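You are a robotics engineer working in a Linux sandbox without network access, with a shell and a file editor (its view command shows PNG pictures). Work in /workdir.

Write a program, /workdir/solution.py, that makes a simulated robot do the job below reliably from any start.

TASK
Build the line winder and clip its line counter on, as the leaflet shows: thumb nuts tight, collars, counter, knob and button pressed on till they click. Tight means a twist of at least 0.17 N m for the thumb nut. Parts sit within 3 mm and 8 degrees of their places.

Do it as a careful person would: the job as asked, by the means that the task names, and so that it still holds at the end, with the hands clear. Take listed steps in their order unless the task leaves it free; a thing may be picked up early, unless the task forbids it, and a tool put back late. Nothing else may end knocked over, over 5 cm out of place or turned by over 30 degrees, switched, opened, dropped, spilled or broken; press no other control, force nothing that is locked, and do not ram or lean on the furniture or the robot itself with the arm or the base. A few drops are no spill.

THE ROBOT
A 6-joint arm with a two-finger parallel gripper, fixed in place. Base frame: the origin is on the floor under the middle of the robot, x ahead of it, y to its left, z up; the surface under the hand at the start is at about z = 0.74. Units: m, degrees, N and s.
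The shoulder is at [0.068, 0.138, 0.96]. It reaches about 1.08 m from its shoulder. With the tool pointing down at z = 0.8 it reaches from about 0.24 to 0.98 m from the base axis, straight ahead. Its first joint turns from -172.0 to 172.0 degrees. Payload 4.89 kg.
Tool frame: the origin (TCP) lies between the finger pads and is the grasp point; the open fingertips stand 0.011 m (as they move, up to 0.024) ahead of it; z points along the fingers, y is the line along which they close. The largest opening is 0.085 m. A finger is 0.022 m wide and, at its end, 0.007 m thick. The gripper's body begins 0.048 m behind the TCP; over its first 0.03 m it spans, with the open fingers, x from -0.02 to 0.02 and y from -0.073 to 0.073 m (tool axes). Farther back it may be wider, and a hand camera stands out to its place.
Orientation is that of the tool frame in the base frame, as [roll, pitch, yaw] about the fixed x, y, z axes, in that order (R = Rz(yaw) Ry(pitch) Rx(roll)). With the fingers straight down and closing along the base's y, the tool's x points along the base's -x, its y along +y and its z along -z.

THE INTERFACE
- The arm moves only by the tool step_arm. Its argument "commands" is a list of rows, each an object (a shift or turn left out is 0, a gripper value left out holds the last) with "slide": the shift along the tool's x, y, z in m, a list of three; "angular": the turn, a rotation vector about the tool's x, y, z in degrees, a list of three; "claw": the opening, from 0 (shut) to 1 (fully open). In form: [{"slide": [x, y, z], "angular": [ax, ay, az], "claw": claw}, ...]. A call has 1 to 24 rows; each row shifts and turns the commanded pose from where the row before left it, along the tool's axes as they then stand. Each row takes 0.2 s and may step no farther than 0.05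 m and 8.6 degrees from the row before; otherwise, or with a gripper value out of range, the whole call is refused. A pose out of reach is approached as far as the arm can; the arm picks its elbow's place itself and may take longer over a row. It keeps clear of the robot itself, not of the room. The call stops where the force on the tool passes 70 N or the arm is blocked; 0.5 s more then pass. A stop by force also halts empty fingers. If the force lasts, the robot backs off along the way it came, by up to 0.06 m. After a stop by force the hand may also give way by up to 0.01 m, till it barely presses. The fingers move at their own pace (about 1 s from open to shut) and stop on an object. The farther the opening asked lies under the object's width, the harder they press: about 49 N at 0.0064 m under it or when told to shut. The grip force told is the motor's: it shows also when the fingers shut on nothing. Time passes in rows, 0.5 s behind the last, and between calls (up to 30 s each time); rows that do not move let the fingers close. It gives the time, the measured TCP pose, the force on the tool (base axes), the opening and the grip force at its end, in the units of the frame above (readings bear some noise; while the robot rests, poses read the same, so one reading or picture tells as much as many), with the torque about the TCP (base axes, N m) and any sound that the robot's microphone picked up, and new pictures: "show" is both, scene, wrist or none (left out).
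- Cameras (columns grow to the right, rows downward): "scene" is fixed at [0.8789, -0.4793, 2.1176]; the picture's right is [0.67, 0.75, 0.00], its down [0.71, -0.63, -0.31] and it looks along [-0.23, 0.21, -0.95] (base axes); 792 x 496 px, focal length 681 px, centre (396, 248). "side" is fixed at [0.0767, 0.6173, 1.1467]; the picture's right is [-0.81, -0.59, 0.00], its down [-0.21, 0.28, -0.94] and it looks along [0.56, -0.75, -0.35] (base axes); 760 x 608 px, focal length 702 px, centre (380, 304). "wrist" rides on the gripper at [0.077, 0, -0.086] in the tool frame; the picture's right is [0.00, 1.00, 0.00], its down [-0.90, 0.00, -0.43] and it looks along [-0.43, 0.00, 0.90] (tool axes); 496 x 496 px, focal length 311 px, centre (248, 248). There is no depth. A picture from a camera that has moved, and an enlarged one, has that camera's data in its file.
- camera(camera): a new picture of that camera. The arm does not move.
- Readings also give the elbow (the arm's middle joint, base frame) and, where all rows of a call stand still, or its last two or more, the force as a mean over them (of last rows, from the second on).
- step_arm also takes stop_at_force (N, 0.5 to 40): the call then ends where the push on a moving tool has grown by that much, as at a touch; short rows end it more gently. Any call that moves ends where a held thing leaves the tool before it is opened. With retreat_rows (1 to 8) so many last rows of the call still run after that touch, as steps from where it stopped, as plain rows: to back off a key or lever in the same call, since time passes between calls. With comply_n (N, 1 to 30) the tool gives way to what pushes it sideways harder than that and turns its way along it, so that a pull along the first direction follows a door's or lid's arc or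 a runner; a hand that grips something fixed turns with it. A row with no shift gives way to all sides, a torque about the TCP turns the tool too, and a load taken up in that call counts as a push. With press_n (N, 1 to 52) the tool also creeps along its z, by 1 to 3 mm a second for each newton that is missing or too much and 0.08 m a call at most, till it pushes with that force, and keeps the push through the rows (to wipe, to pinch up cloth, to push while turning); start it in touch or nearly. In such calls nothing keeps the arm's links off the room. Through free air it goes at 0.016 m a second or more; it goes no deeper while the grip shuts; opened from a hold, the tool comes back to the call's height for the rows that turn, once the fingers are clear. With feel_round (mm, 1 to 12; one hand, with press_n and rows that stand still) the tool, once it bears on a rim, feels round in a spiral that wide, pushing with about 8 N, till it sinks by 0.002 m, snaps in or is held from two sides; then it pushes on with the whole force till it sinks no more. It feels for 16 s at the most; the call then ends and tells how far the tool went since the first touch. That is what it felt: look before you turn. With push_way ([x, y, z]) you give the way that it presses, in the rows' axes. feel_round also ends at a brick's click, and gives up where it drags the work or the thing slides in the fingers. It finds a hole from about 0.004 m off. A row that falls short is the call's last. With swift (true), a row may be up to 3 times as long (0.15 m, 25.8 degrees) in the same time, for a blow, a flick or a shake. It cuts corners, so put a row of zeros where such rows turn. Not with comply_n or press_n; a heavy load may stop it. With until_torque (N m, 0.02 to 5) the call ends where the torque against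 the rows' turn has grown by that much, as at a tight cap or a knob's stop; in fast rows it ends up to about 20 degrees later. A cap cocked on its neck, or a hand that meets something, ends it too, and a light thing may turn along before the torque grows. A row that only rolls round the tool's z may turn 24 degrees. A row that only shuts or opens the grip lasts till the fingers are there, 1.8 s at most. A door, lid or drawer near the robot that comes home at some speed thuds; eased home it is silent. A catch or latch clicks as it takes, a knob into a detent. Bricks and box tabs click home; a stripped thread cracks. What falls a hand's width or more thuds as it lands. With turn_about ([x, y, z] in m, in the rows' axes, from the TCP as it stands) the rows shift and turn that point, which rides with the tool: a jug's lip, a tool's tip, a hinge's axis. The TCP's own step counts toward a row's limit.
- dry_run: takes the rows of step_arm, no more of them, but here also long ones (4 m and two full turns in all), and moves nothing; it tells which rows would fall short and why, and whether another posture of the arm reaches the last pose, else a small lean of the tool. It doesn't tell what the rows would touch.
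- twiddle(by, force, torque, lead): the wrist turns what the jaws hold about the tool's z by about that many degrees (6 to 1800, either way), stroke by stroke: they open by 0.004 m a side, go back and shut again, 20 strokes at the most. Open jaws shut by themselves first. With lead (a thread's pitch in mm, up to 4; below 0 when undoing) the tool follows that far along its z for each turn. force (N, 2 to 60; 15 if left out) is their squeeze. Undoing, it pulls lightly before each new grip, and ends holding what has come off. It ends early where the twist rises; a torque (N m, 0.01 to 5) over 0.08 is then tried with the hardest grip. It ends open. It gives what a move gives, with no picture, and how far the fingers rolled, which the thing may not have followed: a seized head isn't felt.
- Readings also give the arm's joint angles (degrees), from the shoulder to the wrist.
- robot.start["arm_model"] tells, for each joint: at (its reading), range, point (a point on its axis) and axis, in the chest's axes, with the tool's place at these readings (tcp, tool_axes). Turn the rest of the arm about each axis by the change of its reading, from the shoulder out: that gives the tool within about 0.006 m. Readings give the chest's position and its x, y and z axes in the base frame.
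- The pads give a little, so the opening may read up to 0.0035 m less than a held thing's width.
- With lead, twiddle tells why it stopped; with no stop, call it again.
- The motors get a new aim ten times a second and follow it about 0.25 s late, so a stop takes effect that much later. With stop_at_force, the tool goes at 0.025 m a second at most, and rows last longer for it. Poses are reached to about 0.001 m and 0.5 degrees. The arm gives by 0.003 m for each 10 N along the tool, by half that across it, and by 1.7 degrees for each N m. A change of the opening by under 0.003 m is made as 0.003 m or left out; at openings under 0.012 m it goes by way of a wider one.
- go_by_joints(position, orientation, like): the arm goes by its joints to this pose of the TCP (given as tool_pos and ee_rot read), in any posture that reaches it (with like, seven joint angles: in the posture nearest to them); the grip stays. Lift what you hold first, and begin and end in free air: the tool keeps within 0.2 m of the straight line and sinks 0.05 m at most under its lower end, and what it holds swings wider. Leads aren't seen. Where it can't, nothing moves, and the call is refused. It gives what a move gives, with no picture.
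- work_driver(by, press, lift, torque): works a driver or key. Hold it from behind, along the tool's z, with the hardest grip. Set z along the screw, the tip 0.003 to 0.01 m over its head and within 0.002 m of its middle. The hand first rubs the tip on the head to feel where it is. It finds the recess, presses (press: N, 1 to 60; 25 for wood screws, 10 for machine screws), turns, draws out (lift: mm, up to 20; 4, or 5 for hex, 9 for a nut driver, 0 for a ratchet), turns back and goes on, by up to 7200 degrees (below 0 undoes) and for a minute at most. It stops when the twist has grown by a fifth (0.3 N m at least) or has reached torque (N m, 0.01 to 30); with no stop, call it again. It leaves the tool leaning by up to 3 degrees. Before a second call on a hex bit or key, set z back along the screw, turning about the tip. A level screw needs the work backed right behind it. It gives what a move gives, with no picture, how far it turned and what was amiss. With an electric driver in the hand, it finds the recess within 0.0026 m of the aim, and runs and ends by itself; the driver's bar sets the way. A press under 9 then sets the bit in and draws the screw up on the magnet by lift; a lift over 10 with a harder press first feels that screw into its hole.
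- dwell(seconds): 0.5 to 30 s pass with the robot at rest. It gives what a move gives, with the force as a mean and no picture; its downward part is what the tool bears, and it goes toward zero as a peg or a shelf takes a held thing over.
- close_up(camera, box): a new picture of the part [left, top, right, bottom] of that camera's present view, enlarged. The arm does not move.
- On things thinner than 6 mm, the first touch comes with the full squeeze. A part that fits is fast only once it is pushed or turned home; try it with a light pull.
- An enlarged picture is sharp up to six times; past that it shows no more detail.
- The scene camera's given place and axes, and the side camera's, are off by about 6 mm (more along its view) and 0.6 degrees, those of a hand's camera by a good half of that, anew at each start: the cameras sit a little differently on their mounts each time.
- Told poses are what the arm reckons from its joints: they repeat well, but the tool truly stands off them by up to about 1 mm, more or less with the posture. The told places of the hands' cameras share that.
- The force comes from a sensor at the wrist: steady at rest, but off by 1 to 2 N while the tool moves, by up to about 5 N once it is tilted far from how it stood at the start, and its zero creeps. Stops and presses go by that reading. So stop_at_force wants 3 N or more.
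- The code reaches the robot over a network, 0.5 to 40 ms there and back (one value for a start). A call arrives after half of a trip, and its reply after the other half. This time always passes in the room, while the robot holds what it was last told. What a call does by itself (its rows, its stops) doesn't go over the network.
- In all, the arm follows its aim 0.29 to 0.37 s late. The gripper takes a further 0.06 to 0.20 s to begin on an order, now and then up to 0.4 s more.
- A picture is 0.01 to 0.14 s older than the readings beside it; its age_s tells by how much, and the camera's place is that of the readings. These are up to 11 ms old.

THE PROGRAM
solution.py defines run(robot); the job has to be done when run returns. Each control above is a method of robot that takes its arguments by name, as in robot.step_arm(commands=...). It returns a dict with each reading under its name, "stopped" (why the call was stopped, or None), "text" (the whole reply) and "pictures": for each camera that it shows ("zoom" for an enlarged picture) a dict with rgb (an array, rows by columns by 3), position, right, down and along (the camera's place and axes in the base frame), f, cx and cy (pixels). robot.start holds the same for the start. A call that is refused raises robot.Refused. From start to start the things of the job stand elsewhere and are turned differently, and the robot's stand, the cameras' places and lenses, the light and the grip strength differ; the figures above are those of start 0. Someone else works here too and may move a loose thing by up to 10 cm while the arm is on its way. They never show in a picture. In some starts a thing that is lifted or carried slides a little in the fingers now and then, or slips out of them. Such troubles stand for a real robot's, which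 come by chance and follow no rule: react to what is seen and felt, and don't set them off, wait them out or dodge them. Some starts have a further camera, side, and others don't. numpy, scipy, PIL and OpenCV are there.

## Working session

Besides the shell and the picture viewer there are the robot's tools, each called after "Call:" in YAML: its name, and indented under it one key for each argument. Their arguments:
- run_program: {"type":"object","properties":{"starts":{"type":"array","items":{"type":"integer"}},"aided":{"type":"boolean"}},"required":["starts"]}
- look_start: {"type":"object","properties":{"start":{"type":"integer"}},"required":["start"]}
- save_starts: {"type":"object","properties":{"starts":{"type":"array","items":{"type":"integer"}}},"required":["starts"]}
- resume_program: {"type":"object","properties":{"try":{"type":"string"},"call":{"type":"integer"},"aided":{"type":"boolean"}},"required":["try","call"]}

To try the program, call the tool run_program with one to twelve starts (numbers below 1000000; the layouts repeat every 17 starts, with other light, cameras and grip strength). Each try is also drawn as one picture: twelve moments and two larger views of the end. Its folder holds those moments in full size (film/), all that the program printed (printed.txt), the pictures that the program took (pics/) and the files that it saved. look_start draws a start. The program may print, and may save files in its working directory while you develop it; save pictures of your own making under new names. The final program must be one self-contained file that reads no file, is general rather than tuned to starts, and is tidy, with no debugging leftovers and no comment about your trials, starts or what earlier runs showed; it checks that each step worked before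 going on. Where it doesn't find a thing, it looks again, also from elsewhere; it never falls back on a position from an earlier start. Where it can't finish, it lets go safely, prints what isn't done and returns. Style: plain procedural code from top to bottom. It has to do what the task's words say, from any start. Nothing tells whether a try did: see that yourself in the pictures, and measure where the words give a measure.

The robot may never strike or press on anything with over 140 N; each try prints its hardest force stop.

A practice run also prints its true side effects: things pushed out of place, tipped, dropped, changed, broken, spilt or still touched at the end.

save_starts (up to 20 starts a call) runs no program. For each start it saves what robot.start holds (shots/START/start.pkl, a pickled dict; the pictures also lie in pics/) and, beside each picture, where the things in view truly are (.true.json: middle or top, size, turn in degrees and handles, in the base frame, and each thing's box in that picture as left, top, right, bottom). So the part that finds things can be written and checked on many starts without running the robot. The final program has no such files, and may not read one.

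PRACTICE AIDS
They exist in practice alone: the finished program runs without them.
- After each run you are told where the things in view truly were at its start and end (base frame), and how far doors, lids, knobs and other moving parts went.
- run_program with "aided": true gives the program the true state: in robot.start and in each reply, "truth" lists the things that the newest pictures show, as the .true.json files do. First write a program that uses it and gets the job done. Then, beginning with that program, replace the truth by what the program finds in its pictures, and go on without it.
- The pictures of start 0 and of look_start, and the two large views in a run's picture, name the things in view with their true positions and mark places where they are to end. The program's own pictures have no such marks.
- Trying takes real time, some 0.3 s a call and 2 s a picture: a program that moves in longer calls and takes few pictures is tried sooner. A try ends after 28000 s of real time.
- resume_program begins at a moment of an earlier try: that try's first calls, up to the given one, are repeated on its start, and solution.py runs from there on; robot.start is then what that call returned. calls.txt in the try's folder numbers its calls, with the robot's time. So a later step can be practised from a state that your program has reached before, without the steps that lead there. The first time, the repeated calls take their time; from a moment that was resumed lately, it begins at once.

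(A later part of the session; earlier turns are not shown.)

```bash
cd /workdir; cat src/c_arm.py src/d_vision.py
```

```text
# ---------------------------------------------------------------- the arm and the hand

OPEN = 85.0
CAMERA = frame((77, 0, -86), Y, (-0.4306, 0, 0.9025))  # the hand camera in the tool's frame
state = {}   # the robot, its last reply, the commanded pose, what the hand holds, the calibration
things = {}  # name -> pose of all that has been found


def kind_of(name):
    return name.rstrip(" 0123456789")


def shape_of(name):
    return SHAPES[kind_of(name)]


def bodies(but=()):
    return [(pose, shape_of(name)) for name, pose in things.items() if name not in but]


def tip_length(opening):
    """How far the fingertips stand ahead of the TCP: the fingers swing forward as they close."""
    return float(np.sqrt(57.5 ** 2 - (opening / 2 - 5.7) ** 2) - 33)


def hand_bodies(opening):
    """The fingers with their links, the gripper's body and the camera, in the tool's frame."""
    tip, half = tip_length(opening), opening / 2
    swing = np.radians(46) * (1 - opening / OPEN)
    knuckle = (30.6 + 31.5 * np.cos(swing) + 3.8 * np.sin(swing), -83.5 + 31.5 * np.sin(swing) - 3.8 * np.cos(swing))
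    links = [((13.2, -77.5), (half + 7.5, tip - 44.5), 39), ((half + 7.5, tip - 44.5), (half + 25.5, tip - 51), 28),
             ((half + 25.5, tip - 51), knuckle, 28)]
    fingers, rest = [], []
    for side in (-1, 1):
        fingers.append((np.eye(4), [box((0, side * (half + 3.6), tip - 19), (22, 7.2, 38)),
                                    box((0, side * (half + 10), tip - 21), (16, 6, 34))]))
        for (y0, z0), (y1, z1), width in links:
            a, b = np.array([0, side * y0, z0]), np.array([0, side * y1, z1])
            rest.append((frame((a + b) / 2, X, unit(b - a)), [box((0, 0, 0), (width, 12, norm(b - a) + 10))]))
    rest.append((np.eye(4), [box((0, 0, -76), (40, 84, 42)), rod((0, 0, -155), 78, 120),
                             box((-48, 0, -103), (22, 28, 40))]))
    rest.append((CAMERA, [box((0, 0, -16), (30, 30, 30))]))
    return fingers + rest


def hand_points(opening):
    key = round(opening)
    if key not in state["hands"]:
        state["hands"][key] = np.vstack([carry(pose, skin(shape, 4.5 if n < 2 else 11))
                                         for n, (pose, shape) in enumerate(hand_bodies(key))])
    return state["hands"][key]


def measure_arm(start):
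    """The arm's dimensions, from the points and axes of its joints."""
    model = start["arm_model"]
    point, across = np.array(model["point"]) * 1000, np.array(model["axis"][1])
    flat = point - np.outer((point - point[0]) @ across, across)
    state["arm"] = dict(root=np.array(start["chest position"]) * 1000 + point[0],
                        side=(point[6] - point[0]) @ across, upper=norm(flat[3] - flat[1]),
                        fore=norm(flat[4] - flat[3]), wrist=norm(flat[6, :2] - flat[4, :2]),
                        hand=(flat[4, 2] - model["tcp"][2] * 1000))


def posture(pose):
    """How the arm, elbow up, stands for a tool pose: the elbow's bend, the wrist's roll, points along its links."""
    arm, z = state["arm"], pose[:3, 2]
    wrist = pose[:3, 3] - arm["hand"] * z - arm["root"]
    heading = np.arctan2(wrist[1], wrist[0]) - np.arcsin(min(1.0, arm["side"] / max(norm(wrist[:2]), 1.0)))
    out = np.array([np.cos(heading), np.sin(heading), 0])
    across = np.array([-out[1], out[0], 0])
    link = unit(np.cross(z, across))
    joint = wrist - arm["wrist"] * link - arm["side"] * across
    span = norm(joint)
    bend = np.arccos(np.clip((span ** 2 - arm["upper"] ** 2 - arm["fore"] ** 2) / (2 * arm["upper"] * arm["fore"]), -1, 1))
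    rise = np.arctan2(joint[2], joint @ out) + np.arctan2(arm["fore"] * np.sin(bend), arm["upper"] + arm["fore"] * np.cos(bend))
    elbow = arm["upper"] * (np.cos(rise) * out + np.sin(rise) * Z)
    chain = [wrist + 50 * z, wrist, wrist - 50 * link, wrist - arm["wrist"] * link, joint + 60 * across, joint]
    chain += [joint + (elbow - joint) * part for part in (0.2, 0.4, 0.6)]
    roll = np.degrees(np.arctan2(np.cross(-link, pose[:3, 0]) @ z, -link @ pose[:3, 0]))
    return np.degrees(bend), roll, np.array(chain) + arm["root"]


def reachable(pose, spare=0.0):
    bend, roll, _ = posture(pose)
    return 10 + spare <= bend <= 157 - spare / 4 and abs(roll) <= 166 - spare and pose[2, 2] < -0.4


def rolled(position, pointing, roll):
    """The tool pose at a position, pointing a given way, with the wrist at a given roll."""
    pose = frame(position, unit(np.cross(Y, pointing)), unit(pointing))
    return pose @ turn(Z, roll - posture(pose)[1])


def outward(position):
    return unit((np.asarray(position) - state["arm"]["root"]) * (1, 1, 0))


def clearance(points, but=(), far=40.0):
    """The least distance of the points from the bench and from the things on it."""
    least = min(far, points[:, 2].min() - state["bench"])
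    for pose, shape in bodies(but):
        local = carry(inv(pose), points)
        low, high = bounds(shape)
        near = local[((local > low - far) & (local < high + far)).all(1)]
        if len(near):
            least = min(least, distance_to(shape, near).min())
    return least


def room(pose, opening, but=(), load=None):
    """The clearance of the hand, the arm's links and a load (points in the tool's frame) at a tool pose."""
    points = hand_points(opening) if load is None else np.vstack([hand_points(opening), load])
    return min(clearance(carry(pose, points), but), clearance(posture(pose)[2], but, 105) - 65)


def note(reply):
    state["reply"] = reply
    state["snapped"] = state["snapped"] or any(sound in reply["text"] for sound in ("snap", "click"))
    return reply


def tool():
    reply = state["reply"]
    pose = shift(*np.array(reply["tool_pos"]) * 1000)
    pose[:3, :3] = Rotation.from_euler("xyz", reply["ee_rot"], degrees=True).as_matrix()
    return pose


def opening():
    return state["reply"]["grip_width"] * 1000


def force():
    return np.array(state["reply"]["force"])


def follow(poses, stride=45.0, **options):
    """Lead the commanded pose through the given ones. Tells whether the arm got through without a stop."""
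    rows, start = [], state["aim"]
    for pose in poses:
        step = inv(state["aim"]) @ pose
        swing = rotation_of(step)
        count = int(max(1, np.ceil(norm(step[:3, 3]) / stride), np.ceil(norm(swing) / 8.3)))
        rows += [{"slide": (turn(swing, -n / count)[:3, :3] @ step[:3, 3] / count / 1000).tolist(),
                  "angular": (swing / count).tolist()} for n in range(count)]
        state["aim"] = pose
    for first in range(0, len(rows), 24):
        if note(state["robot"].step_arm(commands=rows[first:first + 24], **options))["stopped"]:
            line = unit(poses[-1][:3, 3] - start[:3, 3])
            straight = len(poses) == 1 and apart(start, poses[0])[1] < 0.01
            state["aim"] = moved(start, line * ((tool() - start)[:3, 3] @ line)) if straight else tool()
            return False
    return True


def settle(goal):
    """Go to a pose in free air. The arm lands within half of its smallest step; any more is corrected."""
    for _ in range(3):
        if max(apart(state["aim"], goal)) > 0.01 and not follow([goal], stride=20):
            raise Stuck("the arm was stopped: " + str(state["reply"]["stopped"]))
        off = inv(tool()) @ goal
        if np.abs(off[:3, 3]).max() < 0.65 and np.abs(rotation_of(off)).max() < 0.35:
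            return
        state["aim"] = tool() @ shift(*np.clip(off[:3, 3], -0.3, 0.3)) @ turn(np.clip(rotation_of(off), -0.15, 0.15))


def set_fingers(width):
    row = {"claw": float(np.clip(width / OPEN, 0, 1))}
    note(state["robot"].step_arm(commands=[row]))


def blend(start, end):
    """Poses on an arc about the arm's first joint, with the wrist rolling within its range."""
    root = state["arm"]["root"]
    ends = []
    for pose in (start, end):
        x, y, z = pose[:3, 3] - root
        heading = np.degrees(np.arctan2(y, x))
        ends.append(np.r_[heading, np.hypot(x, y), z, posture(pose)[1], turn(Z, -heading)[:3, :3] @ pose[:3, 2]])
    change = np.abs(ends[1] - ends[0])
    count = int(max(1, np.ceil(max(apart(start, end)[0] / 35, (change[0] + change[3]) / 7.5, norm(change[4:]) * 9))))
    poses = []
    for part in np.arange(1, count) / count:
        heading, radius, z, roll, *pointing = ends[0] + part * (ends[1] - ends[0])
        swing = turn(Z, heading)
        poses.append(rolled(root + carry(swing, (radius, 0, z)), carry(swing, pointing), roll))
    return poses + [end]


def raised(pose, height, inward):
    """The pose lifted to a height over the bench and drawn in, or pushed out, until the arm reaches it."""
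    position = np.r_[pose[:2, 3], max(pose[2, 3], state["bench"] + height)]
    roll = np.clip(posture(pose)[1], -165, 165)
    if norm((position - state["arm"]["root"])[:2]) > 450:
        position = position - inward * outward(position)
    for _ in range(40):
        lifted = rolled(position, pose[:3, 2], roll)
        bend = posture(lifted)[0]
        if 20 <= bend <= 152:
            break
        position = position + outward(position) * (10 if bend > 90 else -10)
    return lifted


def route(start, end, width):
    """The first of a few ever higher ways between two tool poses that keeps clear; else the roomiest."""
    but, load = (), None
    if state["held"]:
        but, load = (state["held"],), carry(state["grip"], skin(shape_of(state["held"]), 9))
    wanted = min(25, room(start, width, but, load) - 3, room(end, width, but, load) - 3)
    ways = [[start, end]] if apart(start, end)[0] < 120 else []
    ways += [[start, raised(start, height, inward), raised(end, height, inward), end]
             for height, inward in ((170, 0), (230, 0), (230, 90), (320, 0), (320, 150))]
    best = -np.inf, None
    for stops in ways:
        poses = [pose for a, b in zip(stops, stops[1:]) if max(apart(a, b)) > 0.01 for pose in blend(a, b)] or [end]
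        least = min(room(pose, width, but, load) if reachable(pose, -3) else -100 for pose in poses)
        if least >= wanted:
            return poses
        best = max(best, (least, poses), key=lambda way: way[0])
    if best[0] < min(3, wanted):
        raise Stuck("no clear way for the hand")
    return best[1]


def travel(end):
    if not follow(route(state["aim"], end, opening())):
        raise Stuck("the arm was stopped on its way: " + str(state["reply"]["stopped"]))
    if apart(tool(), end)[0] > 1.5 or apart(tool(), end)[1] > 0.8:
        settle(end)


# ---------------------------------------------------------------- seeing

def as_view(picture, on_hand=True):
    """A picture with its camera's pose, prepared for finding edges."""
    told = shift(*np.array(picture["position"]) * 1000)
    told[:3, :3] = Rotation.from_matrix(np.array([picture["right"], picture["down"], picture["along"]]).T).as_matrix()
    rgb = np.asarray(picture["rgb"], np.float32)
    tones = cv2.GaussianBlur(np.log(rgb + 25), (0, 0), 0.9)
    grain = float(np.median(np.linalg.norm(np.gradient(tones, axis=1), axis=2)))
    hand = [(tool() @ pose, shape) for pose, shape in hand_bodies(opening())[:-1]] if on_hand else []
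    return dict(told=told, pose=told @ state["lens"] if on_hand else told, f=picture["f"], rgb=rgb, tones=tones,
                centre=np.array([picture["cx"], picture["cy"]]) - 0.5, grain=grain, hand=hand)


def pixels(view, points):
    local = carry(inv(view["pose"]), points)
    return view["centre"] + view["f"] * local[..., :2] / np.maximum(local[..., 2:], 1.0)


def rays(view, spots):
    flat = (np.asarray(spots, float) - view["centre"]) / view["f"]
    return np.concatenate([flat, np.ones_like(flat[..., :1])], -1) @ view["pose"][:3, :3].T


def on_level(view, spots, height):
    way, eye = rays(view, spots), view["pose"][:3, 3]
    return eye + way * (height - eye[2]) / np.minimum(way[..., 2:], -1e-3)


def photo(points=None):
    """A picture from the hand camera: the whole view, or enlarged to the given points."""
    robot = state["robot"]
    if points is not None:
        spots = pixels(dict(state["wrist"], pose=tool() @ CAMERA), points)
        size = 2 * state["wrist"]["centre"][0] + 1
        low, high = np.clip(spots.min(0), 0, size), np.clip(spots.max(0), 0, size)
        half = int(max((high - low).max() / 2 + 8, size / 12 + 1))
        if half < 0.45 * size:
            u, v = np.clip((low + high) / 2, half, size - half).astype(int).tolist()
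            return as_view(robot.close_up(camera="wrist", box=[u - half, v - half, u + half, v + half])["pictures"]["zoom"])
    return as_view(robot.camera(camera="wrist")["pictures"]["wrist"])


def corners(shape, pose, margin=0.0):
    low, high = bounds(shape)
    return carry(pose, list(itertools.product(*zip(low - margin, high + margin))))


def visible_edges(shape, pose, view, blockers, spacing=4.0):
    """The model's edge points that the view shows: where they are, their pixels, their normals in the picture."""
    eye = view["pose"][:3, 3]
    scale = view["f"] / max(norm(pose[:3, 3] - eye), 60)
    points, directions = outline(shape, carry(inv(pose), eye), max(0.7, spacing / scale))
    points, ahead = carry(pose, points), carry(pose, points + 0.05 * directions)
    spots = pixels(view, points)
    along = pixels(view, ahead) - spots
    length = np.linalg.norm(along, axis=1)
    keep = (spots > 3).all(1) & (spots < np.array(view["rgb"].shape[1::-1]) - 4).all(1) & (length > 0.005 * scale)
    keep[keep] = ~hidden([(pose, shape)] + blockers, points[keep], eye)
    keep[keep] = ~hidden(view["hand"], points[keep], eye, 0.6)
    return points[keep], spots[keep], (along[keep] / length[keep, None])[:, ::-1] * (1, -1)


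def edge_strength(view, slope):
    return np.clip((slope - 1.5 * view["grain"]) / (0.035 + view["grain"]), 0, 1)


def edge_matches(shape, pose, view, blockers, reach):
    """For each visible edge point the picture's edges beside it: their offsets in mm and their strengths."""
    points, spots, normals = visible_edges(shape, pose, view, blockers)
    if len(points) < 8:
        return None
    sight = points - view["pose"][:3, 3]
    pixel_size = (sight @ view["pose"][:3, 2])[:, None] / view["f"]
    steps = np.arange(-1 - (span := int(max(4, reach / np.median(pixel_size)))), span + 2)
    tangents, profile = normals[:, ::-1] * (1, -1), 0
    for aside in (-1.5, 0, 1.5):
        grid = ((spots + aside * tangents)[:, None] + normals[:, None] * steps[:, None]).astype(np.float32)
        profile += cv2.remap(view["tones"], grid[..., 0], grid[..., 1], cv2.INTER_LINEAR,
                             borderMode=cv2.BORDER_REPLICATE) / 3
    slope = np.linalg.norm(np.gradient(profile, axis=1), axis=2)
    before, at, after = slope[:, :-2], slope[:, 1:-1], slope[:, 2:]
    peak = (at > before) & (at >= after)
    offsets = steps[1:-1] + peak * 0.5 * (before - after) / np.minimum(before - 2 * at + after, -1e-6)
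    strength = peak * edge_strength(view, at) * np.sqrt(at / (at.max(1, keepdims=True) + 1e-9))
    planes = np.cross(rays(view, spots), rays(view, spots + tangents))
    planes /= np.linalg.norm(planes, axis=1, keepdims=True)
    per_pixel = ((rays(view, spots + normals) - rays(view, spots)) * planes).sum(1, keepdims=True) * view["f"] * pixel_size
    return dict(points=points, planes=planes, offsets=offsets * per_pixel, strength=strength,
                pixel=float(np.median(pixel_size)))


def leverage(match, pivot):
    """How each edge point moves across its edge for a shift and a turn about the pivot frame."""
    planes = match["planes"] @ pivot[:3, :3]
    return np.hstack([planes, np.radians(np.cross(carry(inv(pivot), match["points"]), planes))])


def solve_edges(matches, levers, so_far, slack, reach):
    """The step that brings the edge points onto picture edges, held back by a prior; and the share that fits."""
    step, prior = np.zeros(len(slack)), np.diag(1 / np.square(slack))
    for width in np.array([0.6, 0.45, 0.35, 0.25, 0.2]) * reach:
        normal, pull, fits = prior.copy(), -prior @ so_far, []
        for match, lever in zip(matches, levers):
            blur = max(width, 0.7 * match["pixel"])
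            miss = match["offsets"] - (lever @ step)[:, None]
            likely = match["strength"] * np.exp(-0.5 * (miss / blur) ** 2)
            fits.append((match["strength"] * (np.abs(miss) < max(0.45, 1.1 * match["pixel"]))).max(1))
            likely = likely / (likely.sum(1, keepdims=True) + 0.15) / (6 * blur ** 2)
            normal += (lever * likely.sum(1, keepdims=True)).T @ lever
            pull += lever.T @ (likely * match["offsets"]).sum(1)
        step = np.linalg.solve(normal, pull)
    return step, float(np.concatenate(fits).mean())


def refine(shape, pose, views, slack, blockers=(), pivot=None, reaches=(3, 1.8, 1.1, 0.8)):
    """Fit a model's pose to the views. slack: how far it may be off along and about the pivot frame's axes."""
    pivot = shift(*pose[:3, 3]) if pivot is None else pivot
    twist, fit = np.zeros(6), 0.0
    for reach in reaches:
        matches = [edge_matches(shape, nudged(pose, twist, pivot), view, list(blockers), reach) for view in views]
        matches = [match for match in matches if match]
        if not matches:
            return pose, 0.0
        levers = [leverage(match, pivot @ shift(*twist[:3])) for match in matches]
        step, fit = solve_edges(matches, levers, twist, np.array(slack, float), reach)
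        twist = twist + step
    return nudged(pose, twist, pivot), fit


def edge_maps(view, shrink):
    """The strength of the picture's edges in each of eight directions, at a coarser scale."""
    if shrink not in view.setdefault("maps", {}):
        tones = cv2.resize(view["tones"], None, fx=1 / shrink, fy=1 / shrink, interpolation=cv2.INTER_AREA)
        down, right = np.gradient(tones, axis=(0, 1))
        maps = []
        for angle in np.arange(8) * np.pi / 8:
            c, s = float(np.cos(angle)), float(np.sin(angle))
            slope = np.linalg.norm(c * right + s * down, axis=2) - np.linalg.norm(c * down - s * right, axis=2)
            maps.append(cv2.GaussianBlur(np.clip(slope / (0.07 + 0.01 * shrink), 0, 1), (0, 0), 0.8))
        view["maps"][shrink] = np.array(maps)
    return view["maps"][shrink]


def search(shape, poses, view, radius, blockers=(), plane=(X, Y), count=3):
    """The best few of the poses, each shifted in a plane by up to radius, by how well their edges show."""
    scale = view["f"] / norm(poses[0][:3, 3] - view["pose"][:3, 3])
    grain = max(radius / 14, norm(np.subtract(*bounds(shape))) / 70, 0.8, 1 / scale)
    shrink = max(1, round(grain * scale * 0.9))
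    maps = edge_maps(view, shrink)
    ticks = np.arange(-int(radius / grain), int(radius / grain) + 1) * grain
    shifts = np.array([a * plane[0] + b * plane[1] for a in ticks for b in ticks if np.hypot(a, b) <= radius])
    results = []
    for pose in poses:
        points, _, normals = visible_edges(shape, pose, view, list(blockers), 2.5 * shrink)
        if len(points) < 8:
            continue
        every = len(points) // 130 + 1
        points, normals = points[::every], normals[::every]
        layer = np.round(np.arctan2(normals[:, 1], normals[:, 0]) * 8 / np.pi).astype(int) % 8
        spots = ((pixels(view, points + shifts[:, None]) + 0.5) / shrink).astype(int)
        u, v = np.clip(spots[..., 0], 0, maps.shape[2] - 1), np.clip(spots[..., 1], 0, maps.shape[1] - 1)
        scores = (maps[layer, v, u] * ((u == spots[..., 0]) & (v == spots[..., 1]))).mean(1)
        results.append((scores.max(), moved(pose, shifts[scores.argmax()])))
    best = []
    for _, pose in sorted(results, key=lambda result: -result[0]):
        if all(apart(pose, other)[0] > 6 or apart(pose, other)[1] > 20 for other in best):
            best.append(pose)
        if len(best) == count:
            break
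    return best


def silhouette(view, solids, swell=0.0):
    """The pixels that the (pose, shape) bodies cover."""
    mask = np.zeros(view["rgb"].shape[:2], np.uint8)
    back = inv(view["pose"])
    for pose, shape in solids:
        for axis, centre, half, role in shape:
            if role != MARK:
                points = carry(pose, skin([(axis, centre, half + swell, role)], half.max() / 3))
                points = points[carry(back, points)[:, 2] > 15]
                if len(points) > 2:
                    cv2.fillConvexPoly(mask, cv2.convexHull(np.round(pixels(view, points)).astype(np.int32)), 1)
    return mask > 0
```

```bash
cd /workdir; cat src/e_base.py src/g_grip.py src/h_mount.py
```

```text
# ---------------------------------------------------------------- finding the base

def viewpoints(target, distance, rolls=(0, 45, -45, 90, -90, 135, -135, 163, -163), slants=(15,)):
    """Tool poses that look at a point from a distance, slanting so many degrees from straight above."""
    sight = carry(turn(X, 10), Z)  # the point shows above the picture's middle, clear of the fingers
    for slant, roll in itertools.product(slants, rolls):
        pose = rolled(target, -Z, roll) @ turn(Y, 15.5 - slant)
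        pose = moved(pose, target - carry(pose @ CAMERA, distance * sight))
        if (reachable(pose, 2) and room(pose, opening()) > 20
                and not hidden(bodies(), np.array([target + 30 * Z]), (pose @ CAMERA)[:3, 3]).any()):
            yield pose


def look_at(target, distance, **choices):
    """Take the camera to the first viewpoint that there is. Tells whether there was one."""
    for pose in viewpoints(np.asarray(target, float), distance, **choices):
        travel(pose)
        return True
    return False


def blue_plates(view):
    """The large blue patches within reach, the most likely first: each one's middle and its long side's heading."""
    rgb = cv2.GaussianBlur(view["rgb"], (0, 0), 1)
    blue = np.log((rgb[..., 2] + 12) / (rgb[..., 0] + 12))
    ticks = np.arange(-1100, 1100, 4.0)
    x, y = np.meshgrid(ticks, ticks)
    spots = pixels(view, np.dstack([x, y, np.full_like(x, state["bench"] + 10)])).astype(np.float32)
    plan = cv2.remap(blue, spots[..., 0], spots[..., 1], cv2.INTER_LINEAR) * (np.hypot(x, y) < 1100)
    mask = cv2.morphologyEx((plan > 0.7).astype(np.uint8), cv2.MORPH_CLOSE, np.ones((5, 5)))
    mask = cv2.morphologyEx(mask, cv2.MORPH_OPEN, cv2.getStructuringElement(cv2.MORPH_ELLIPSE, (17, 17)))
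    count, labels = cv2.connectedComponents(mask)
    plates = []
    for label in range(1, count):
        patch = labels == label
        middle, sides, heading = cv2.minAreaRect(np.float32([x[patch], y[patch]]).T)
        likeness = np.median(plan[patch]) - abs(np.log(16 * patch.sum() / 60000))
        plates.append((likeness, np.r_[middle, state["bench"]], heading + 90 * (sides[0] > sides[1])))
    return [plate[1:] for plate in sorted(plates, key=lambda plate: -plate[0])]


def base_near(place):
    """The base's pose if it stands near the place."""
    for _ in range(3):
        if not look_at(place, 470, slants=(10, 25, 40)):
            return None
        view = photo()
        plates = [plate for plate in blue_plates(view) if norm(plate[0] - place) < 300]
        if not plates:
            return None
        guesses = [shift(*plates[0][0]) @ turn(Z, plates[0][1] + half + more)
                   for half in (0, 180) for more in range(-12, 13, 2)]
        fits = [refine(SHAPES["base"], guess, [view], (9, 9, 3, 0.2, 0.2, 3), reaches=(9, 6, 4, 3))
                for guess in search(SHAPES["base"], guesses, view, 45, count=4)]
        pose, fit = max(fits, key=lambda found: found[1])
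        if fit > 0.5 and norm(pose[:3, 3] - place) < 90:
            return pose
        place = plates[0][0]
    return None


def find_base():
    """Try the blue patches that the scene camera shows; else swing the hand camera round the robot."""
    places = [plate[0] for plate in blue_plates(as_view(state["robot"].start["pictures"]["scene"], False))]
    places += [carry(turn(Z, heading), (620, 0, state["bench"])) for heading in (0, 35, -35, 70, -70)]
    for place in places:
        if (pose := base_near(place)) is not None:
            things["base"] = shift(*pose[:2, 3], state["bench"]) @ turn(Z, rotation_of(pose)[2])
            return
    raise Stuck("the base was not found")


def feel_bench():
    """Touch the base's plate with the fingertips: that gives the height of everything."""
    set_fingers(20)
    over = rolled(carry(things["base"], (15, -85, 22 + tip_length(20))), -Z, 0)
    travel(over)
    if follow([moved(over, -24 * Z)], stride=4, stop_at_force=4):
        raise Stuck("the base's plate was not felt")
    state["bench"] = things["base"][2, 3] = tool()[2, 3] - tip_length(opening()) - 10
    follow([over])
    set_fingers(OPEN)


def calibrate():
    """Fit the hand camera's true seat and the base's pose together, to views of the base from all sides."""
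    views = []
    for x, y, roll, distance, slant in ((-10, 0, 0, 340, 15), (10, 95, 40, 200, 35), (-45, -65, 85, 220, 20),
                                        (0, 90, 160, 200, 20), (-20, -40, 160, 300, 35), (0, 95, -80, 260, 15),
                                        (-40, -60, -160, 240, 20), (-20, 60, -120, 190, 30)):
        target = carry(things["base"], (x, y, 45 if y > 0 else 10))
        if look_at(target, distance, rolls=(roll,), slants=(slant, 25, 10)):
            views.append(photo(corners([box((0, 0, 0), (140, 140, 20))], shift(*target))))
    twist, slack = np.zeros(12), np.array([10, 10, 0.1, 0.01, 0.01, 2, 4, 4, 4, 0.5, 0.5, 0.5])
    for reach in (24, 18, 14, 10, 8, 6, 4, 3, 2, 1.5, 1.2, 1):
        base, matches, levers = nudged(things["base"], twist[:6], things["base"]), [], []
        for view in views:
            view["pose"] = view["told"] @ shift(*twist[6:9]) @ turn(twist[9:])
            if match := edge_matches(SHAPES["base"], base, view, [], reach):
                matches.append(match)
                levers.append(np.hstack([leverage(match, base), -leverage(match, view["pose"])]))
        step, fit = solve_edges(matches, levers, twist, slack, reach)
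        twist += step
    if len(views) < 4 or fit < 0.4:
        raise Stuck("the hand camera could not be calibrated")
    things["base"] = nudged(things["base"], twist[:6], things["base"])
    state["lens"] = shift(*twist[6:9]) @ turn(twist[9:])


def begin(robot):
    things.clear()
    state.update(robot=robot, reply=robot.start, hands={}, bench=740.0, held=None, grip=None, lens=np.eye(4),
                 snapped=False)
    state.update(aim=tool(), wrist=as_view(robot.start["pictures"]["wrist"]))
    measure_arm(robot.start)


# ---------------------------------------------------------------- gripping

# Where the pads may pinch a part: the middle between them, the axis they close along, the width there,
# and how far past that middle the fingertips should reach.
PINCHES = {
    "axle upright": [((0, 0, 48), X, 31.7, 10)],
    "thumb nut": [((0, 0, 10), X, 23.6, 6)],
    "brake hub": [((0, 0, 0), X, 43.7, 8)],
    "felt washer": [((0, 0, 0), X, 35.4, 8)],
    "braid spool": [((0, 0, 0), X, 74, 12)],
    "brass spacer": [((0, 0, 0), X, 19.7, 5)],
    "axle collar": [((0, 0, 0), X, 26.8, 7)],
    "drive disc": [((0, 0, 0), X, 45.5, 8)],
    "take-up spool": [((0, 0, 0), X, 21.9, 9)],
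    "shaft collar": [((0, 0, 0), X, 22.8, 6)],
    "counter rail": [((0, 0, 8), X, 21.7, 6)],
    "counter shoe": [((0, 0, 6.5), Y, 41.7, 4.5)],
    "line counter": [((5, 0, 33), Y, 35.6, 10), ((0.2, 0, 33), X, 48.6, 10)],
    "tool block": [((0, 0, 8), X, 23.7, 6), ((0, 0, 8), Y, 37.7, 6)],
    "line guide": [((0, 0, 42), Y, 7.9, 8)],
    "speed knob": [((0, 0, 8), X, 21.2, 5)],
    "jog button": [((0, 0, 6.5), X, 16.3, 4)],
}
RINGS = ("brake hub", "felt washer", "braid spool", "brass spacer", "axle collar", "drive disc", "take-up spool",
         "shaft collar")
ROUND = ("thumb nut", "speed knob", "jog button")


def alike(name):
    """The turns that leave a part looking the same."""
    if name in RINGS:
        return [turn(Z, half) @ turn(Y, angle) for half in (0, 180) for angle in range(0, 360, 15)]
    if kind_of(name) in ROUND:
        return [turn(Z, angle) for angle in range(0, 360, 15)]
    return [np.eye(4), turn(Z, 180)] if name in ("tool block", "line guide") else [np.eye(4)]


def grips(name):
    """Ways to hold a part, the plainest first: (its pose in the tool's frame, its width)."""
    ways = []
    for rank, (middle, closing, width, depth) in enumerate(PINCHES[kind_of(name)]):
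        for tilt, side, less, aside in itertools.product(range(-165, 181, 15), (1, -1), (0, 1.5, 3, 5), (0, 4, -4)):
            pointing = carry(turn(closing, tilt), -Z)
            if name in RINGS and (side < 0 or abs(tilt) > 90) or depth - less < 2:
                continue
            hand = frame(middle, np.cross(side * closing, pointing), pointing)
            hand = hand @ shift(aside, 0, depth - less - tip_length(width))
            cost = 20 * rank + abs(tilt) / 2 + less + abs(aside) / 2
            ways.append((cost, inv(hand), width))
    return [way[1:] for way in sorted(ways, key=lambda way: way[0])]


def gap_for(width):
    return min(OPEN, width + 9)


def stances(name, pose, grip):
    """The tool poses within reach that have the part at a pose, the most upright and least rolled first."""
    tools = [pose @ same @ inv(grip) for same in alike(name)]
    tools = [pose for pose in tools if pose[2, 2] < -0.6 and reachable(pose, 2)]
    return sorted(tools, key=lambda pose: angle_between(pose[:3, 2], -Z) + abs(posture(pose)[1]) / 40)


def fits(name, pose, width, back):
    """Whether the hand has room at a tool pose, shut and open, and can draw back from there by the given steps."""
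    return (min(room(pose, width, (name,)), room(pose, gap_for(width), (name,))) > 1.2
            and all(reachable(moved(pose, step)) and room(moved(pose, step), gap_for(width), (name,)) > 1.2 for step in back))


def holdable(name, grip, width):
    """Whether nothing but the pads touches the part."""
    points = carry(inv(grip), hand_points(width))
    return distance_to(shape_of(name), points).min() > -0.8


def pick_pose(name, grip, width):
    for pose in stances(name, things[name], grip):
        if fits(name, pose, width, (-25 * pose[:3, 2], -60 * pose[:3, 2], 30 * Z)):
            return pose
    return None


def seat_pose(name, seat, way, run_in, grip, width):
    """A tool pose that has the part at its seat. With a ring the hand may have to stop short of it."""
    for short in (0, 3, 6, 9, 12) if name in RINGS else (0,):
        for pose in stances(name, seat, grip):
            back = (-way * run_in / 2, -way * (run_in + 10), 25 * Z)
            if fits(name, moved(pose, -way * short), width, back):
                return pose, short
    return None


def plan_grip(name, seat, way, run_in):
    """The plainest grip that suits the part both where it lies and at its seat."""
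    for grip, width in grips(name):
        if (pick := pick_pose(name, grip, width)) is not None and holdable(name, grip, width):
            if (place := seat_pose(name, seat, way, run_in, grip, width)) is not None:
                return (grip, width, pick) + place
    return None


# ---------------------------------------------------------------- mounting

# part, what it goes on, its seat there, the way it goes on, how far from the first touch to the seat
STEPS = [
    ("axle upright", "base", shift(19.6, 22.2, 10), -Z, 19),
    ("thumb nut 1", "base", shift(-36.4, 22.2, 17.9), -Z, 11),
    ("thumb nut 2", "base", shift(75.6, 22.2, 17.9), -Z, 11),
    ("brake hub", "axle upright", shift(0, -12, 57.9), Y, 112.3),
    ("felt washer", "axle upright", shift(0, -22, 57.9), Y, 100.5),
    ("braid spool", "axle upright", shift(0, -53, 57.9), Y, 92.4),
    ("brass spacer", "axle upright", shift(0, -89, 57.9), Y, 38.3),
    ("axle collar", "axle upright", shift(0, -106, 57.9), Y, 19.4),
    ("drive disc", "base", shift(-17.5, 105.1, 47.6) @ turn(Z, -90), X, 82.9),
    ("take-up spool", "base", shift(-49.6, 105.1, 47.6) @ turn(Z, -90), X, 72.8),
    ("shaft collar", "base", shift(-84.5, 105.1, 47.6) @ turn(Z, -90), X, 18),
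    ("counter rail", "base", shift(-72.4, -80, 10), -Z, 25),
    ("thumb nut 3", "base", shift(-72.4, -27, 23.8), -Z, 11),
    ("thumb nut 4", "base", shift(-72.4, -133, 23.8), -Z, 11),
    ("counter shoe", "counter rail", shift(0, 0, 13.7), -Z, 8.7),
    ("line counter", "counter shoe", shift(0, 0, 11.8), -Z, 9.6),
    ("tool block", "base", shift(59.4, 105.1, 71.7), -Z, 7.8),
    ("line guide", "base", shift(-78.4, 48.2, 10), -Z, 17.4),
    ("speed knob", "base", shift(13.4, 124.1, 71.7), -Z, 8.5),
    ("jog button", "base", shift(13.4, 84.1, 71.7), -Z, 5.7),
]
FLAT = (3, 3, 0.15, 0.1, 0.1, 4)


def locate(name, radius, turns=(0,)):
    """Look at where a part should lie and note where it does. Tells whether it is there."""
    shape, pose = shape_of(name), things[name]
    view = photo(corners(shape, pose, radius + 2))
    others, middle = bodies((name,)), carry(pose, np.mean(bounds(shape), axis=0))
    guesses = [nudged(pose, (0, 0, 0, 0, 0, angle), shift(*middle)) for angle in turns]
    found = [refine(shape, guess, [view], FLAT, others) for guess in search(shape, guesses, view, radius, others)]
    pose, fit = max(found, key=lambda one: one[1], default=(pose, 0))
    report("locate", name, view, shape, pose, fit, others, things[name])
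    if fit > 0.45:
        things[name] = pose
    return fit > 0.45


def take(name, grip, width, pick):
    """Pick a part up. Tells whether it is in the hand."""
    set_fingers(gap_for(width))
    travel(pick @ shift(0, 0, -45))
    expected = things[name]
    if not locate(name, 6, (-6, -3, 0, 3, 6) if kind_of(name) not in ROUND else (0,)):
        return False
    pick = things[name] @ inv(expected) @ pick
    settle(pick @ shift(0, 0, -25))
    if not follow([pick], stride=5, stop_at_force=7):
        follow([pick @ shift(0, 0, -45)])
        return False
    set_fingers(width - 3 if name == "felt washer" else 0)
    say("gripped", name, opening(), width, force(), state["reply"]["grasp_force"])
    if not -4 < opening() - width < 2:
        set_fingers(gap_for(width))
        follow([pick @ shift(0, 0, -45)])
        return False
    state.update(held=name, width=opening(), grip=inv(tool()) @ pick @ grip)
    state["grip"][1, 3] = grip[1, 3]
    follow([moved(pick, 30 * Z)], stride=15)
    return True


def look_in_hand():
    name = state["held"]
    shape, pose = shape_of(name), tool() @ state["grip"]
    view = photo(corners(shape, pose, 3))
    pivot = tool() @ shift(0, 0, tip_length(opening()) - 6)
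    found, fit = refine(shape, pose, [view], (0.8, 0.3, 0.4, 0.2, 0.8, 0.3), (), pivot)
    report("in hand", name, view, shape, found, fit, [], pose, pivot)
    state["grip"] = inv(tool()) @ found


def mouth(name, seat, way, run_in):
    """A box round the place where the part first meets what it goes on."""
    low, high = bounds(shape_of(name))
    if name in RINGS:
        return [box((0, 0, 0), (24, 44, 12))], moved(seat, way * (high[1] - run_in + 14))
    return [box((0, 0, run_in / 2), (min(high[0] - low[0], 20) if name != "axle upright" else 130, high[1] - low[1], run_in))], seat


def sight_host(name, host, seat, way, run_in, entry):
    """Stand where what the part goes on shows best, and see where that is from this posture of the arm."""
    shape, region = shape_of(host), mouth(name, seat, way, run_in)
    others = bodies((name, host))
    load = carry(state["grip"], skin(shape_of(name), 6))
    best = -1, entry
    for aside, up, back in itertools.product((0, -15, -30, -45, 30), (4, 20, 45), (0, 12) if name in RINGS else (0,)):
        pose = moved(entry, aside * unit(entry[:3, 0] * (1, 1, 0)) + up * Z - back * way)
        if reachable(pose) and room(pose, opening(), (name,), load) > 5:
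            view = dict(state["wrist"], pose=pose @ CAMERA, f=state["wrist"]["f"],
                        hand=[(pose @ part, body) for part, body in hand_bodies(opening())[:-1]])
            points = visible_edges(shape, things[host], view, others + [(pose @ state["grip"], shape_of(name))], 1.5)[0]
            shown = (distance_to(region[0], carry(inv(region[1]), points)) < 2).sum()
            best = max(best, (shown * (1 - (abs(aside) + up + back) / 300), pose), key=lambda one: one[0])
    travel(best[1])
    look_in_hand()
    view = photo(corners(*region, 10))
    others.append((tool() @ state["grip"], shape_of(name)))
    pivot = frame(region[1][:3, 3], things[host][:3, 0], things[host][:3, 2])
    found, fit = refine(shape, things[host], [view], (0.8, 0.8, 0.3, 0.05, 0.05, 0.25), others, pivot)
    report("host", name, view, shape, found, fit, others, things[host], pivot)
    return found @ inv(things[host])


def upright_as(pose, seat, name):
    """The seat turned, as far as the part's symmetry allows, to lie nearest to a pose."""
    if name in RINGS or kind_of(name) in ROUND:
        axis = seat[:3, 1 if name in RINGS else 2]
        own = pose[:3, 1 if name in RINGS else 2]
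        axis = axis * np.sign(axis @ own)
        return shift(*seat[:3, 3]) @ turn(unit(np.cross(own, axis)), angle_between(own, axis)) @ shift(*-pose[:3, 3]) @ pose
    return min((seat @ same for same in alike(name)), key=lambda one: apart(one, pose)[1])


def gone(goal, way):
    """How far the tool still is from the goal along the way."""
    return (goal[:3, 3] - tool()[:3, 3]) @ way


def slide_home(goal, way, beyond, push=8):
    """Go on along the way until the goal or a stop that lasts, easing any side load. Tells how far is left."""
    for _ in range(6):
        before, resting = gone(goal, way), force()
        end = moved(state["aim"], way * ((goal - state["aim"])[:3, 3] @ way + beyond))
        if follow([end], stride=5, stop_at_force=push) or gone(goal, way) < 1 or before - gone(goal, way) < 1:
            break
        side = force() - resting
        say("   slide stop", gone(goal, way), side)
        follow([moved(state["aim"], np.clip(0.15 * (side - way * (side @ way)), -1, 1) - way)])
    say("   slid", gone(goal, way), force())
    return gone(goal, way)


def put_on(name, host, seat, way, run_in, place, short):
    """Set the held part on as far as it goes easily. Gives the seat as seen from here, or None if it won't go on."""
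    for tries in (((0, 0), (1, 0), (-1, 0), (0, 1), (0, -1)), ((0, 0), (1, 1), (-1, -1), (1, -1), (-1, 1), (2, 0), (-2, 0))):
        seen = sight_host(name, host, seat, way, run_in, moved(place, -way * (run_in + 4))) @ seat
        goal = upright_as(tool() @ state["grip"], seen, name) @ inv(state["grip"])
        across = unit(goal[:3, 1] - way * (goal[:3, 1] @ way))
        for a, b in tries:
            aimed = moved(goal, a * np.cross(across, way) + b * across)
            entry = moved(aimed, -way * (run_in + 3))
            if (a, b) == (0, 0):
                follow([moved(entry, Z * max(0, tool()[2, 3] - entry[2, 3]))], stride=25)
            settle(entry)
            follow([moved(aimed, -way * max(short, run_in - 4))], stride=4, stop_at_force=8)
            say("try", a, b, "in", run_in - gone(goal, way), brief(tool(), goal), force())
            if gone(goal, way) < run_in - 2.3:
                slide_home(moved(aimed, -way * short), way, 0 if short else 1)
                return seen
            follow([entry])
    return None


def draw_back():
    """Draw the hand straight back until the fingers can open and shut freely."""
    poses = [state["aim"] @ shift(0, 0, -back) for back in range(40, 150, 10)]
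    poses = [pose for pose in poses if reachable(pose, -3)] or poses
    follow([next((pose for pose in poses if min(room(pose, 0), room(pose, 50), room(pose, OPEN)) > 7), poses[-1])], stride=20)


def let_go():
    """Open the fingers a little and draw them back."""
    name = state["held"]
    things[name], state["held"] = tool() @ state["grip"], None
    set_fingers(gap_for(state["width"]))
    draw_back()


def press(way, firmly):
    """Push along a way, ever harder until it clicks. Tells whether it did."""
    for push in (18, 35, 52) if firmly else (8,):
        note(state["robot"].step_arm(commands=[{}] * 8, press_n=push, push_way=(way @ state["aim"][:3, :3]).tolist()))
        say("   press", push, force(), tool()[:3, 3], state["reply"]["stopped"], state["snapped"])
        if state["snapped"]:
            return True
    return False


def push_ring(name, seat, way, clicks):
    """Push a ring home with the fingers astride its axle. Tells how far short it stays, and whether it clicked."""
    reach = bounds(shape_of(name))[1][1] + 11
    behind = (seat - things[name])[:3, 3] @ way + 4
    astride = inv(frame((0, -reach, tip_length(12) - 4), Y, -Z))
    level = frame(seat[:3, 3], np.cross(way, Z), Z)
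    poses = [level @ turn(Y, lean) @ inv(astride) @ turn(Z, half) for lean in (0, 15, -15) for half in (0, 180)]
    poses = [pose for pose in poses if reachable(pose, 2) and room(moved(pose, -way * behind), 12, (name,)) > 0.5]
    if not poses:
        raise Stuck(f"no room to push the {name} home")
    goal = min(poses, key=lambda pose: apart(pose, tool())[1])
    start = moved(goal, -way * behind)
    set_fingers(12)
    travel(start @ shift(0, 0, -30))
    if not follow([start], stride=5, stop_at_force=6):
        raise Stuck(f"the fingers did not get behind the {name}")
    slide_home(goal, way, 3, 6)
    clicked = state["snapped"] or clicks and press(way, True)
    left = gone(goal, way)
    state["aim"] = moved(goal, -way * left)
    follow([moved(state["aim"], -way * 4)])
    draw_back()
    return left, clicked


def press_down(name, seat):
    """Press a part down with the shut fingertips. Tells how far short it stays, and whether it clicked."""
    top = (8.5, 0, 51.7) if name == "line counter" else (0, 0, bounds(shape_of(name))[1][2])
    angles = (90, -90) if name == "line counter" else range(0, 360, 30)
    poses = [seat @ shift(*top) @ turn(Z, angle) @ turn(X, 180) @ shift(0, 0, -tip_length(0)) for angle in angles]
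    goal = min((pose for pose in poses if reachable(pose, 2) and room(pose, 0, (name,)) > 1), key=lambda pose: apart(pose, tool())[1])
    set_fingers(0)
    travel(moved(goal, 14 * Z))
    follow([moved(goal, -1.5 * Z)], stride=5, stop_at_force=6)
    say("   touch", gone(goal, -Z))
    clicked = state["snapped"] or press(-Z, True)
    left = gone(goal, -Z)
    state["aim"] = moved(goal, left * Z)
    follow([moved(goal, 40 * Z)])
    return left, clicked


def roll_rows(angle, pace):
    count = int(np.ceil(abs(angle) / pace))
    return [{"angular": [0, 0, angle / count]} for _ in range(count)]


def tighten(name, seat):
    """Run a nut down its stud stroke by stroke and tighten it. Tells whether the twist was reached."""
    gap, rolls = 29, np.arange(-162, 163, 3)

    def hand(height, roll):
        return rolled(seat[:3, 3] + (height + 9 + tip_length(24)) * Z, -Z, roll)

    def free_rolls(height):
        clear = [room(hand(height, roll), gap, (name,)) > 1.3 for roll in rolls]
        runs = [list(run) for is_clear, run in itertools.groupby(range(len(rolls)), clear.__getitem__) if is_clear]
        return [(rolls[run[0]], rolls[run[-1]]) for run in runs]

    last = max(free_rolls(-3), key=lambda run: min(run[1] - run[0], 240) - abs(run[0] + run[1]) / 100, default=None)
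    if last is None:
        raise Stuck(f"no room to turn the {name}")
    height, middle = max(0, things[name][2, 3] - seat[2, 3]), (last[0] + last[1]) / 2
    set_fingers(gap)
    travel(hand(height + 25, middle))
    if not follow([hand(height, middle)], stride=5, stop_at_force=7):
        return False
    shut, slack, snug, twist = [{"claw": 0}], [{"claw": gap / OPEN}], 0, 0.25
    for _ in range(60):
        depth = -3 if snug else max(height - 0.7, 0)
        low, high = last if snug else next((run for run in free_rolls(depth) if run[0] <= middle <= run[1]), last)
        low, high = max(low, middle - 120), min(high, middle + 120)
        sweep = min(high - low, 60) if snug else high - low
        if abs(back := low - posture(state["aim"])[1]) > 1:
            note(state["robot"].step_arm(commands=roll_rows(back, 24)))
            state["aim"] = state["aim"] @ turn(Z, back)
        settle(hand(depth, low))
        if snug:
            rows = shut + roll_rows(sweep, 3)
        else:
            stroke = shut + roll_rows(sweep, 24) + slack + roll_rows(-sweep, 24)
            rows = stroke * (count := 24 // len(stroke))
            height -= count * sweep / 360
        stopped = note(state["robot"].step_arm(commands=rows, until_torque=twist if snug else 0.1))["stopped"]
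        say("   turn", snug, round(height, 1), low, high, stopped, state["reply"]["ft_torque"], force(), opening())
        if stopped or snug:
            state["aim"] = tool()
            set_fingers(gap)
        if snug and stopped and "torque" in stopped:
            break
        snug += bool(snug or stopped or height < -2)
        twist = 0.25 if snug < 4 else 0.2
        if snug > 14:
            break
    draw_back()
    return 0 < snug <= 14


CLICKING = ("axle collar", "shaft collar", "line counter", "speed knob", "jog button")


def mount(name, host, seat, way, run_in):
    seat, way = things[host] @ seat, things[host][:3, :3] @ way
    grip, width, pick, place, short = plan_grip(name, seat, way, run_in)
    if not take(name, grip, width, pick):
        raise Stuck("not taken")
    state["snapped"] = False
    seat = put_on(name, host, seat, way, run_in, place, short)
    if seat is None:
        raise Stuck("not put on")
    let_go()
    if name in RINGS and (short or name in CLICKING):
        say("ring", push_ring(name, seat, way, name in CLICKING))
    elif name in CLICKING:
        say("down", press_down(name, seat))
    elif kind_of(name) == "thumb nut":
        say("tight", tighten(name, seat))
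    things[name] = upright_as(things[name], seat, name)
    set_fingers(OPEN)
    locate(name, 2)
```

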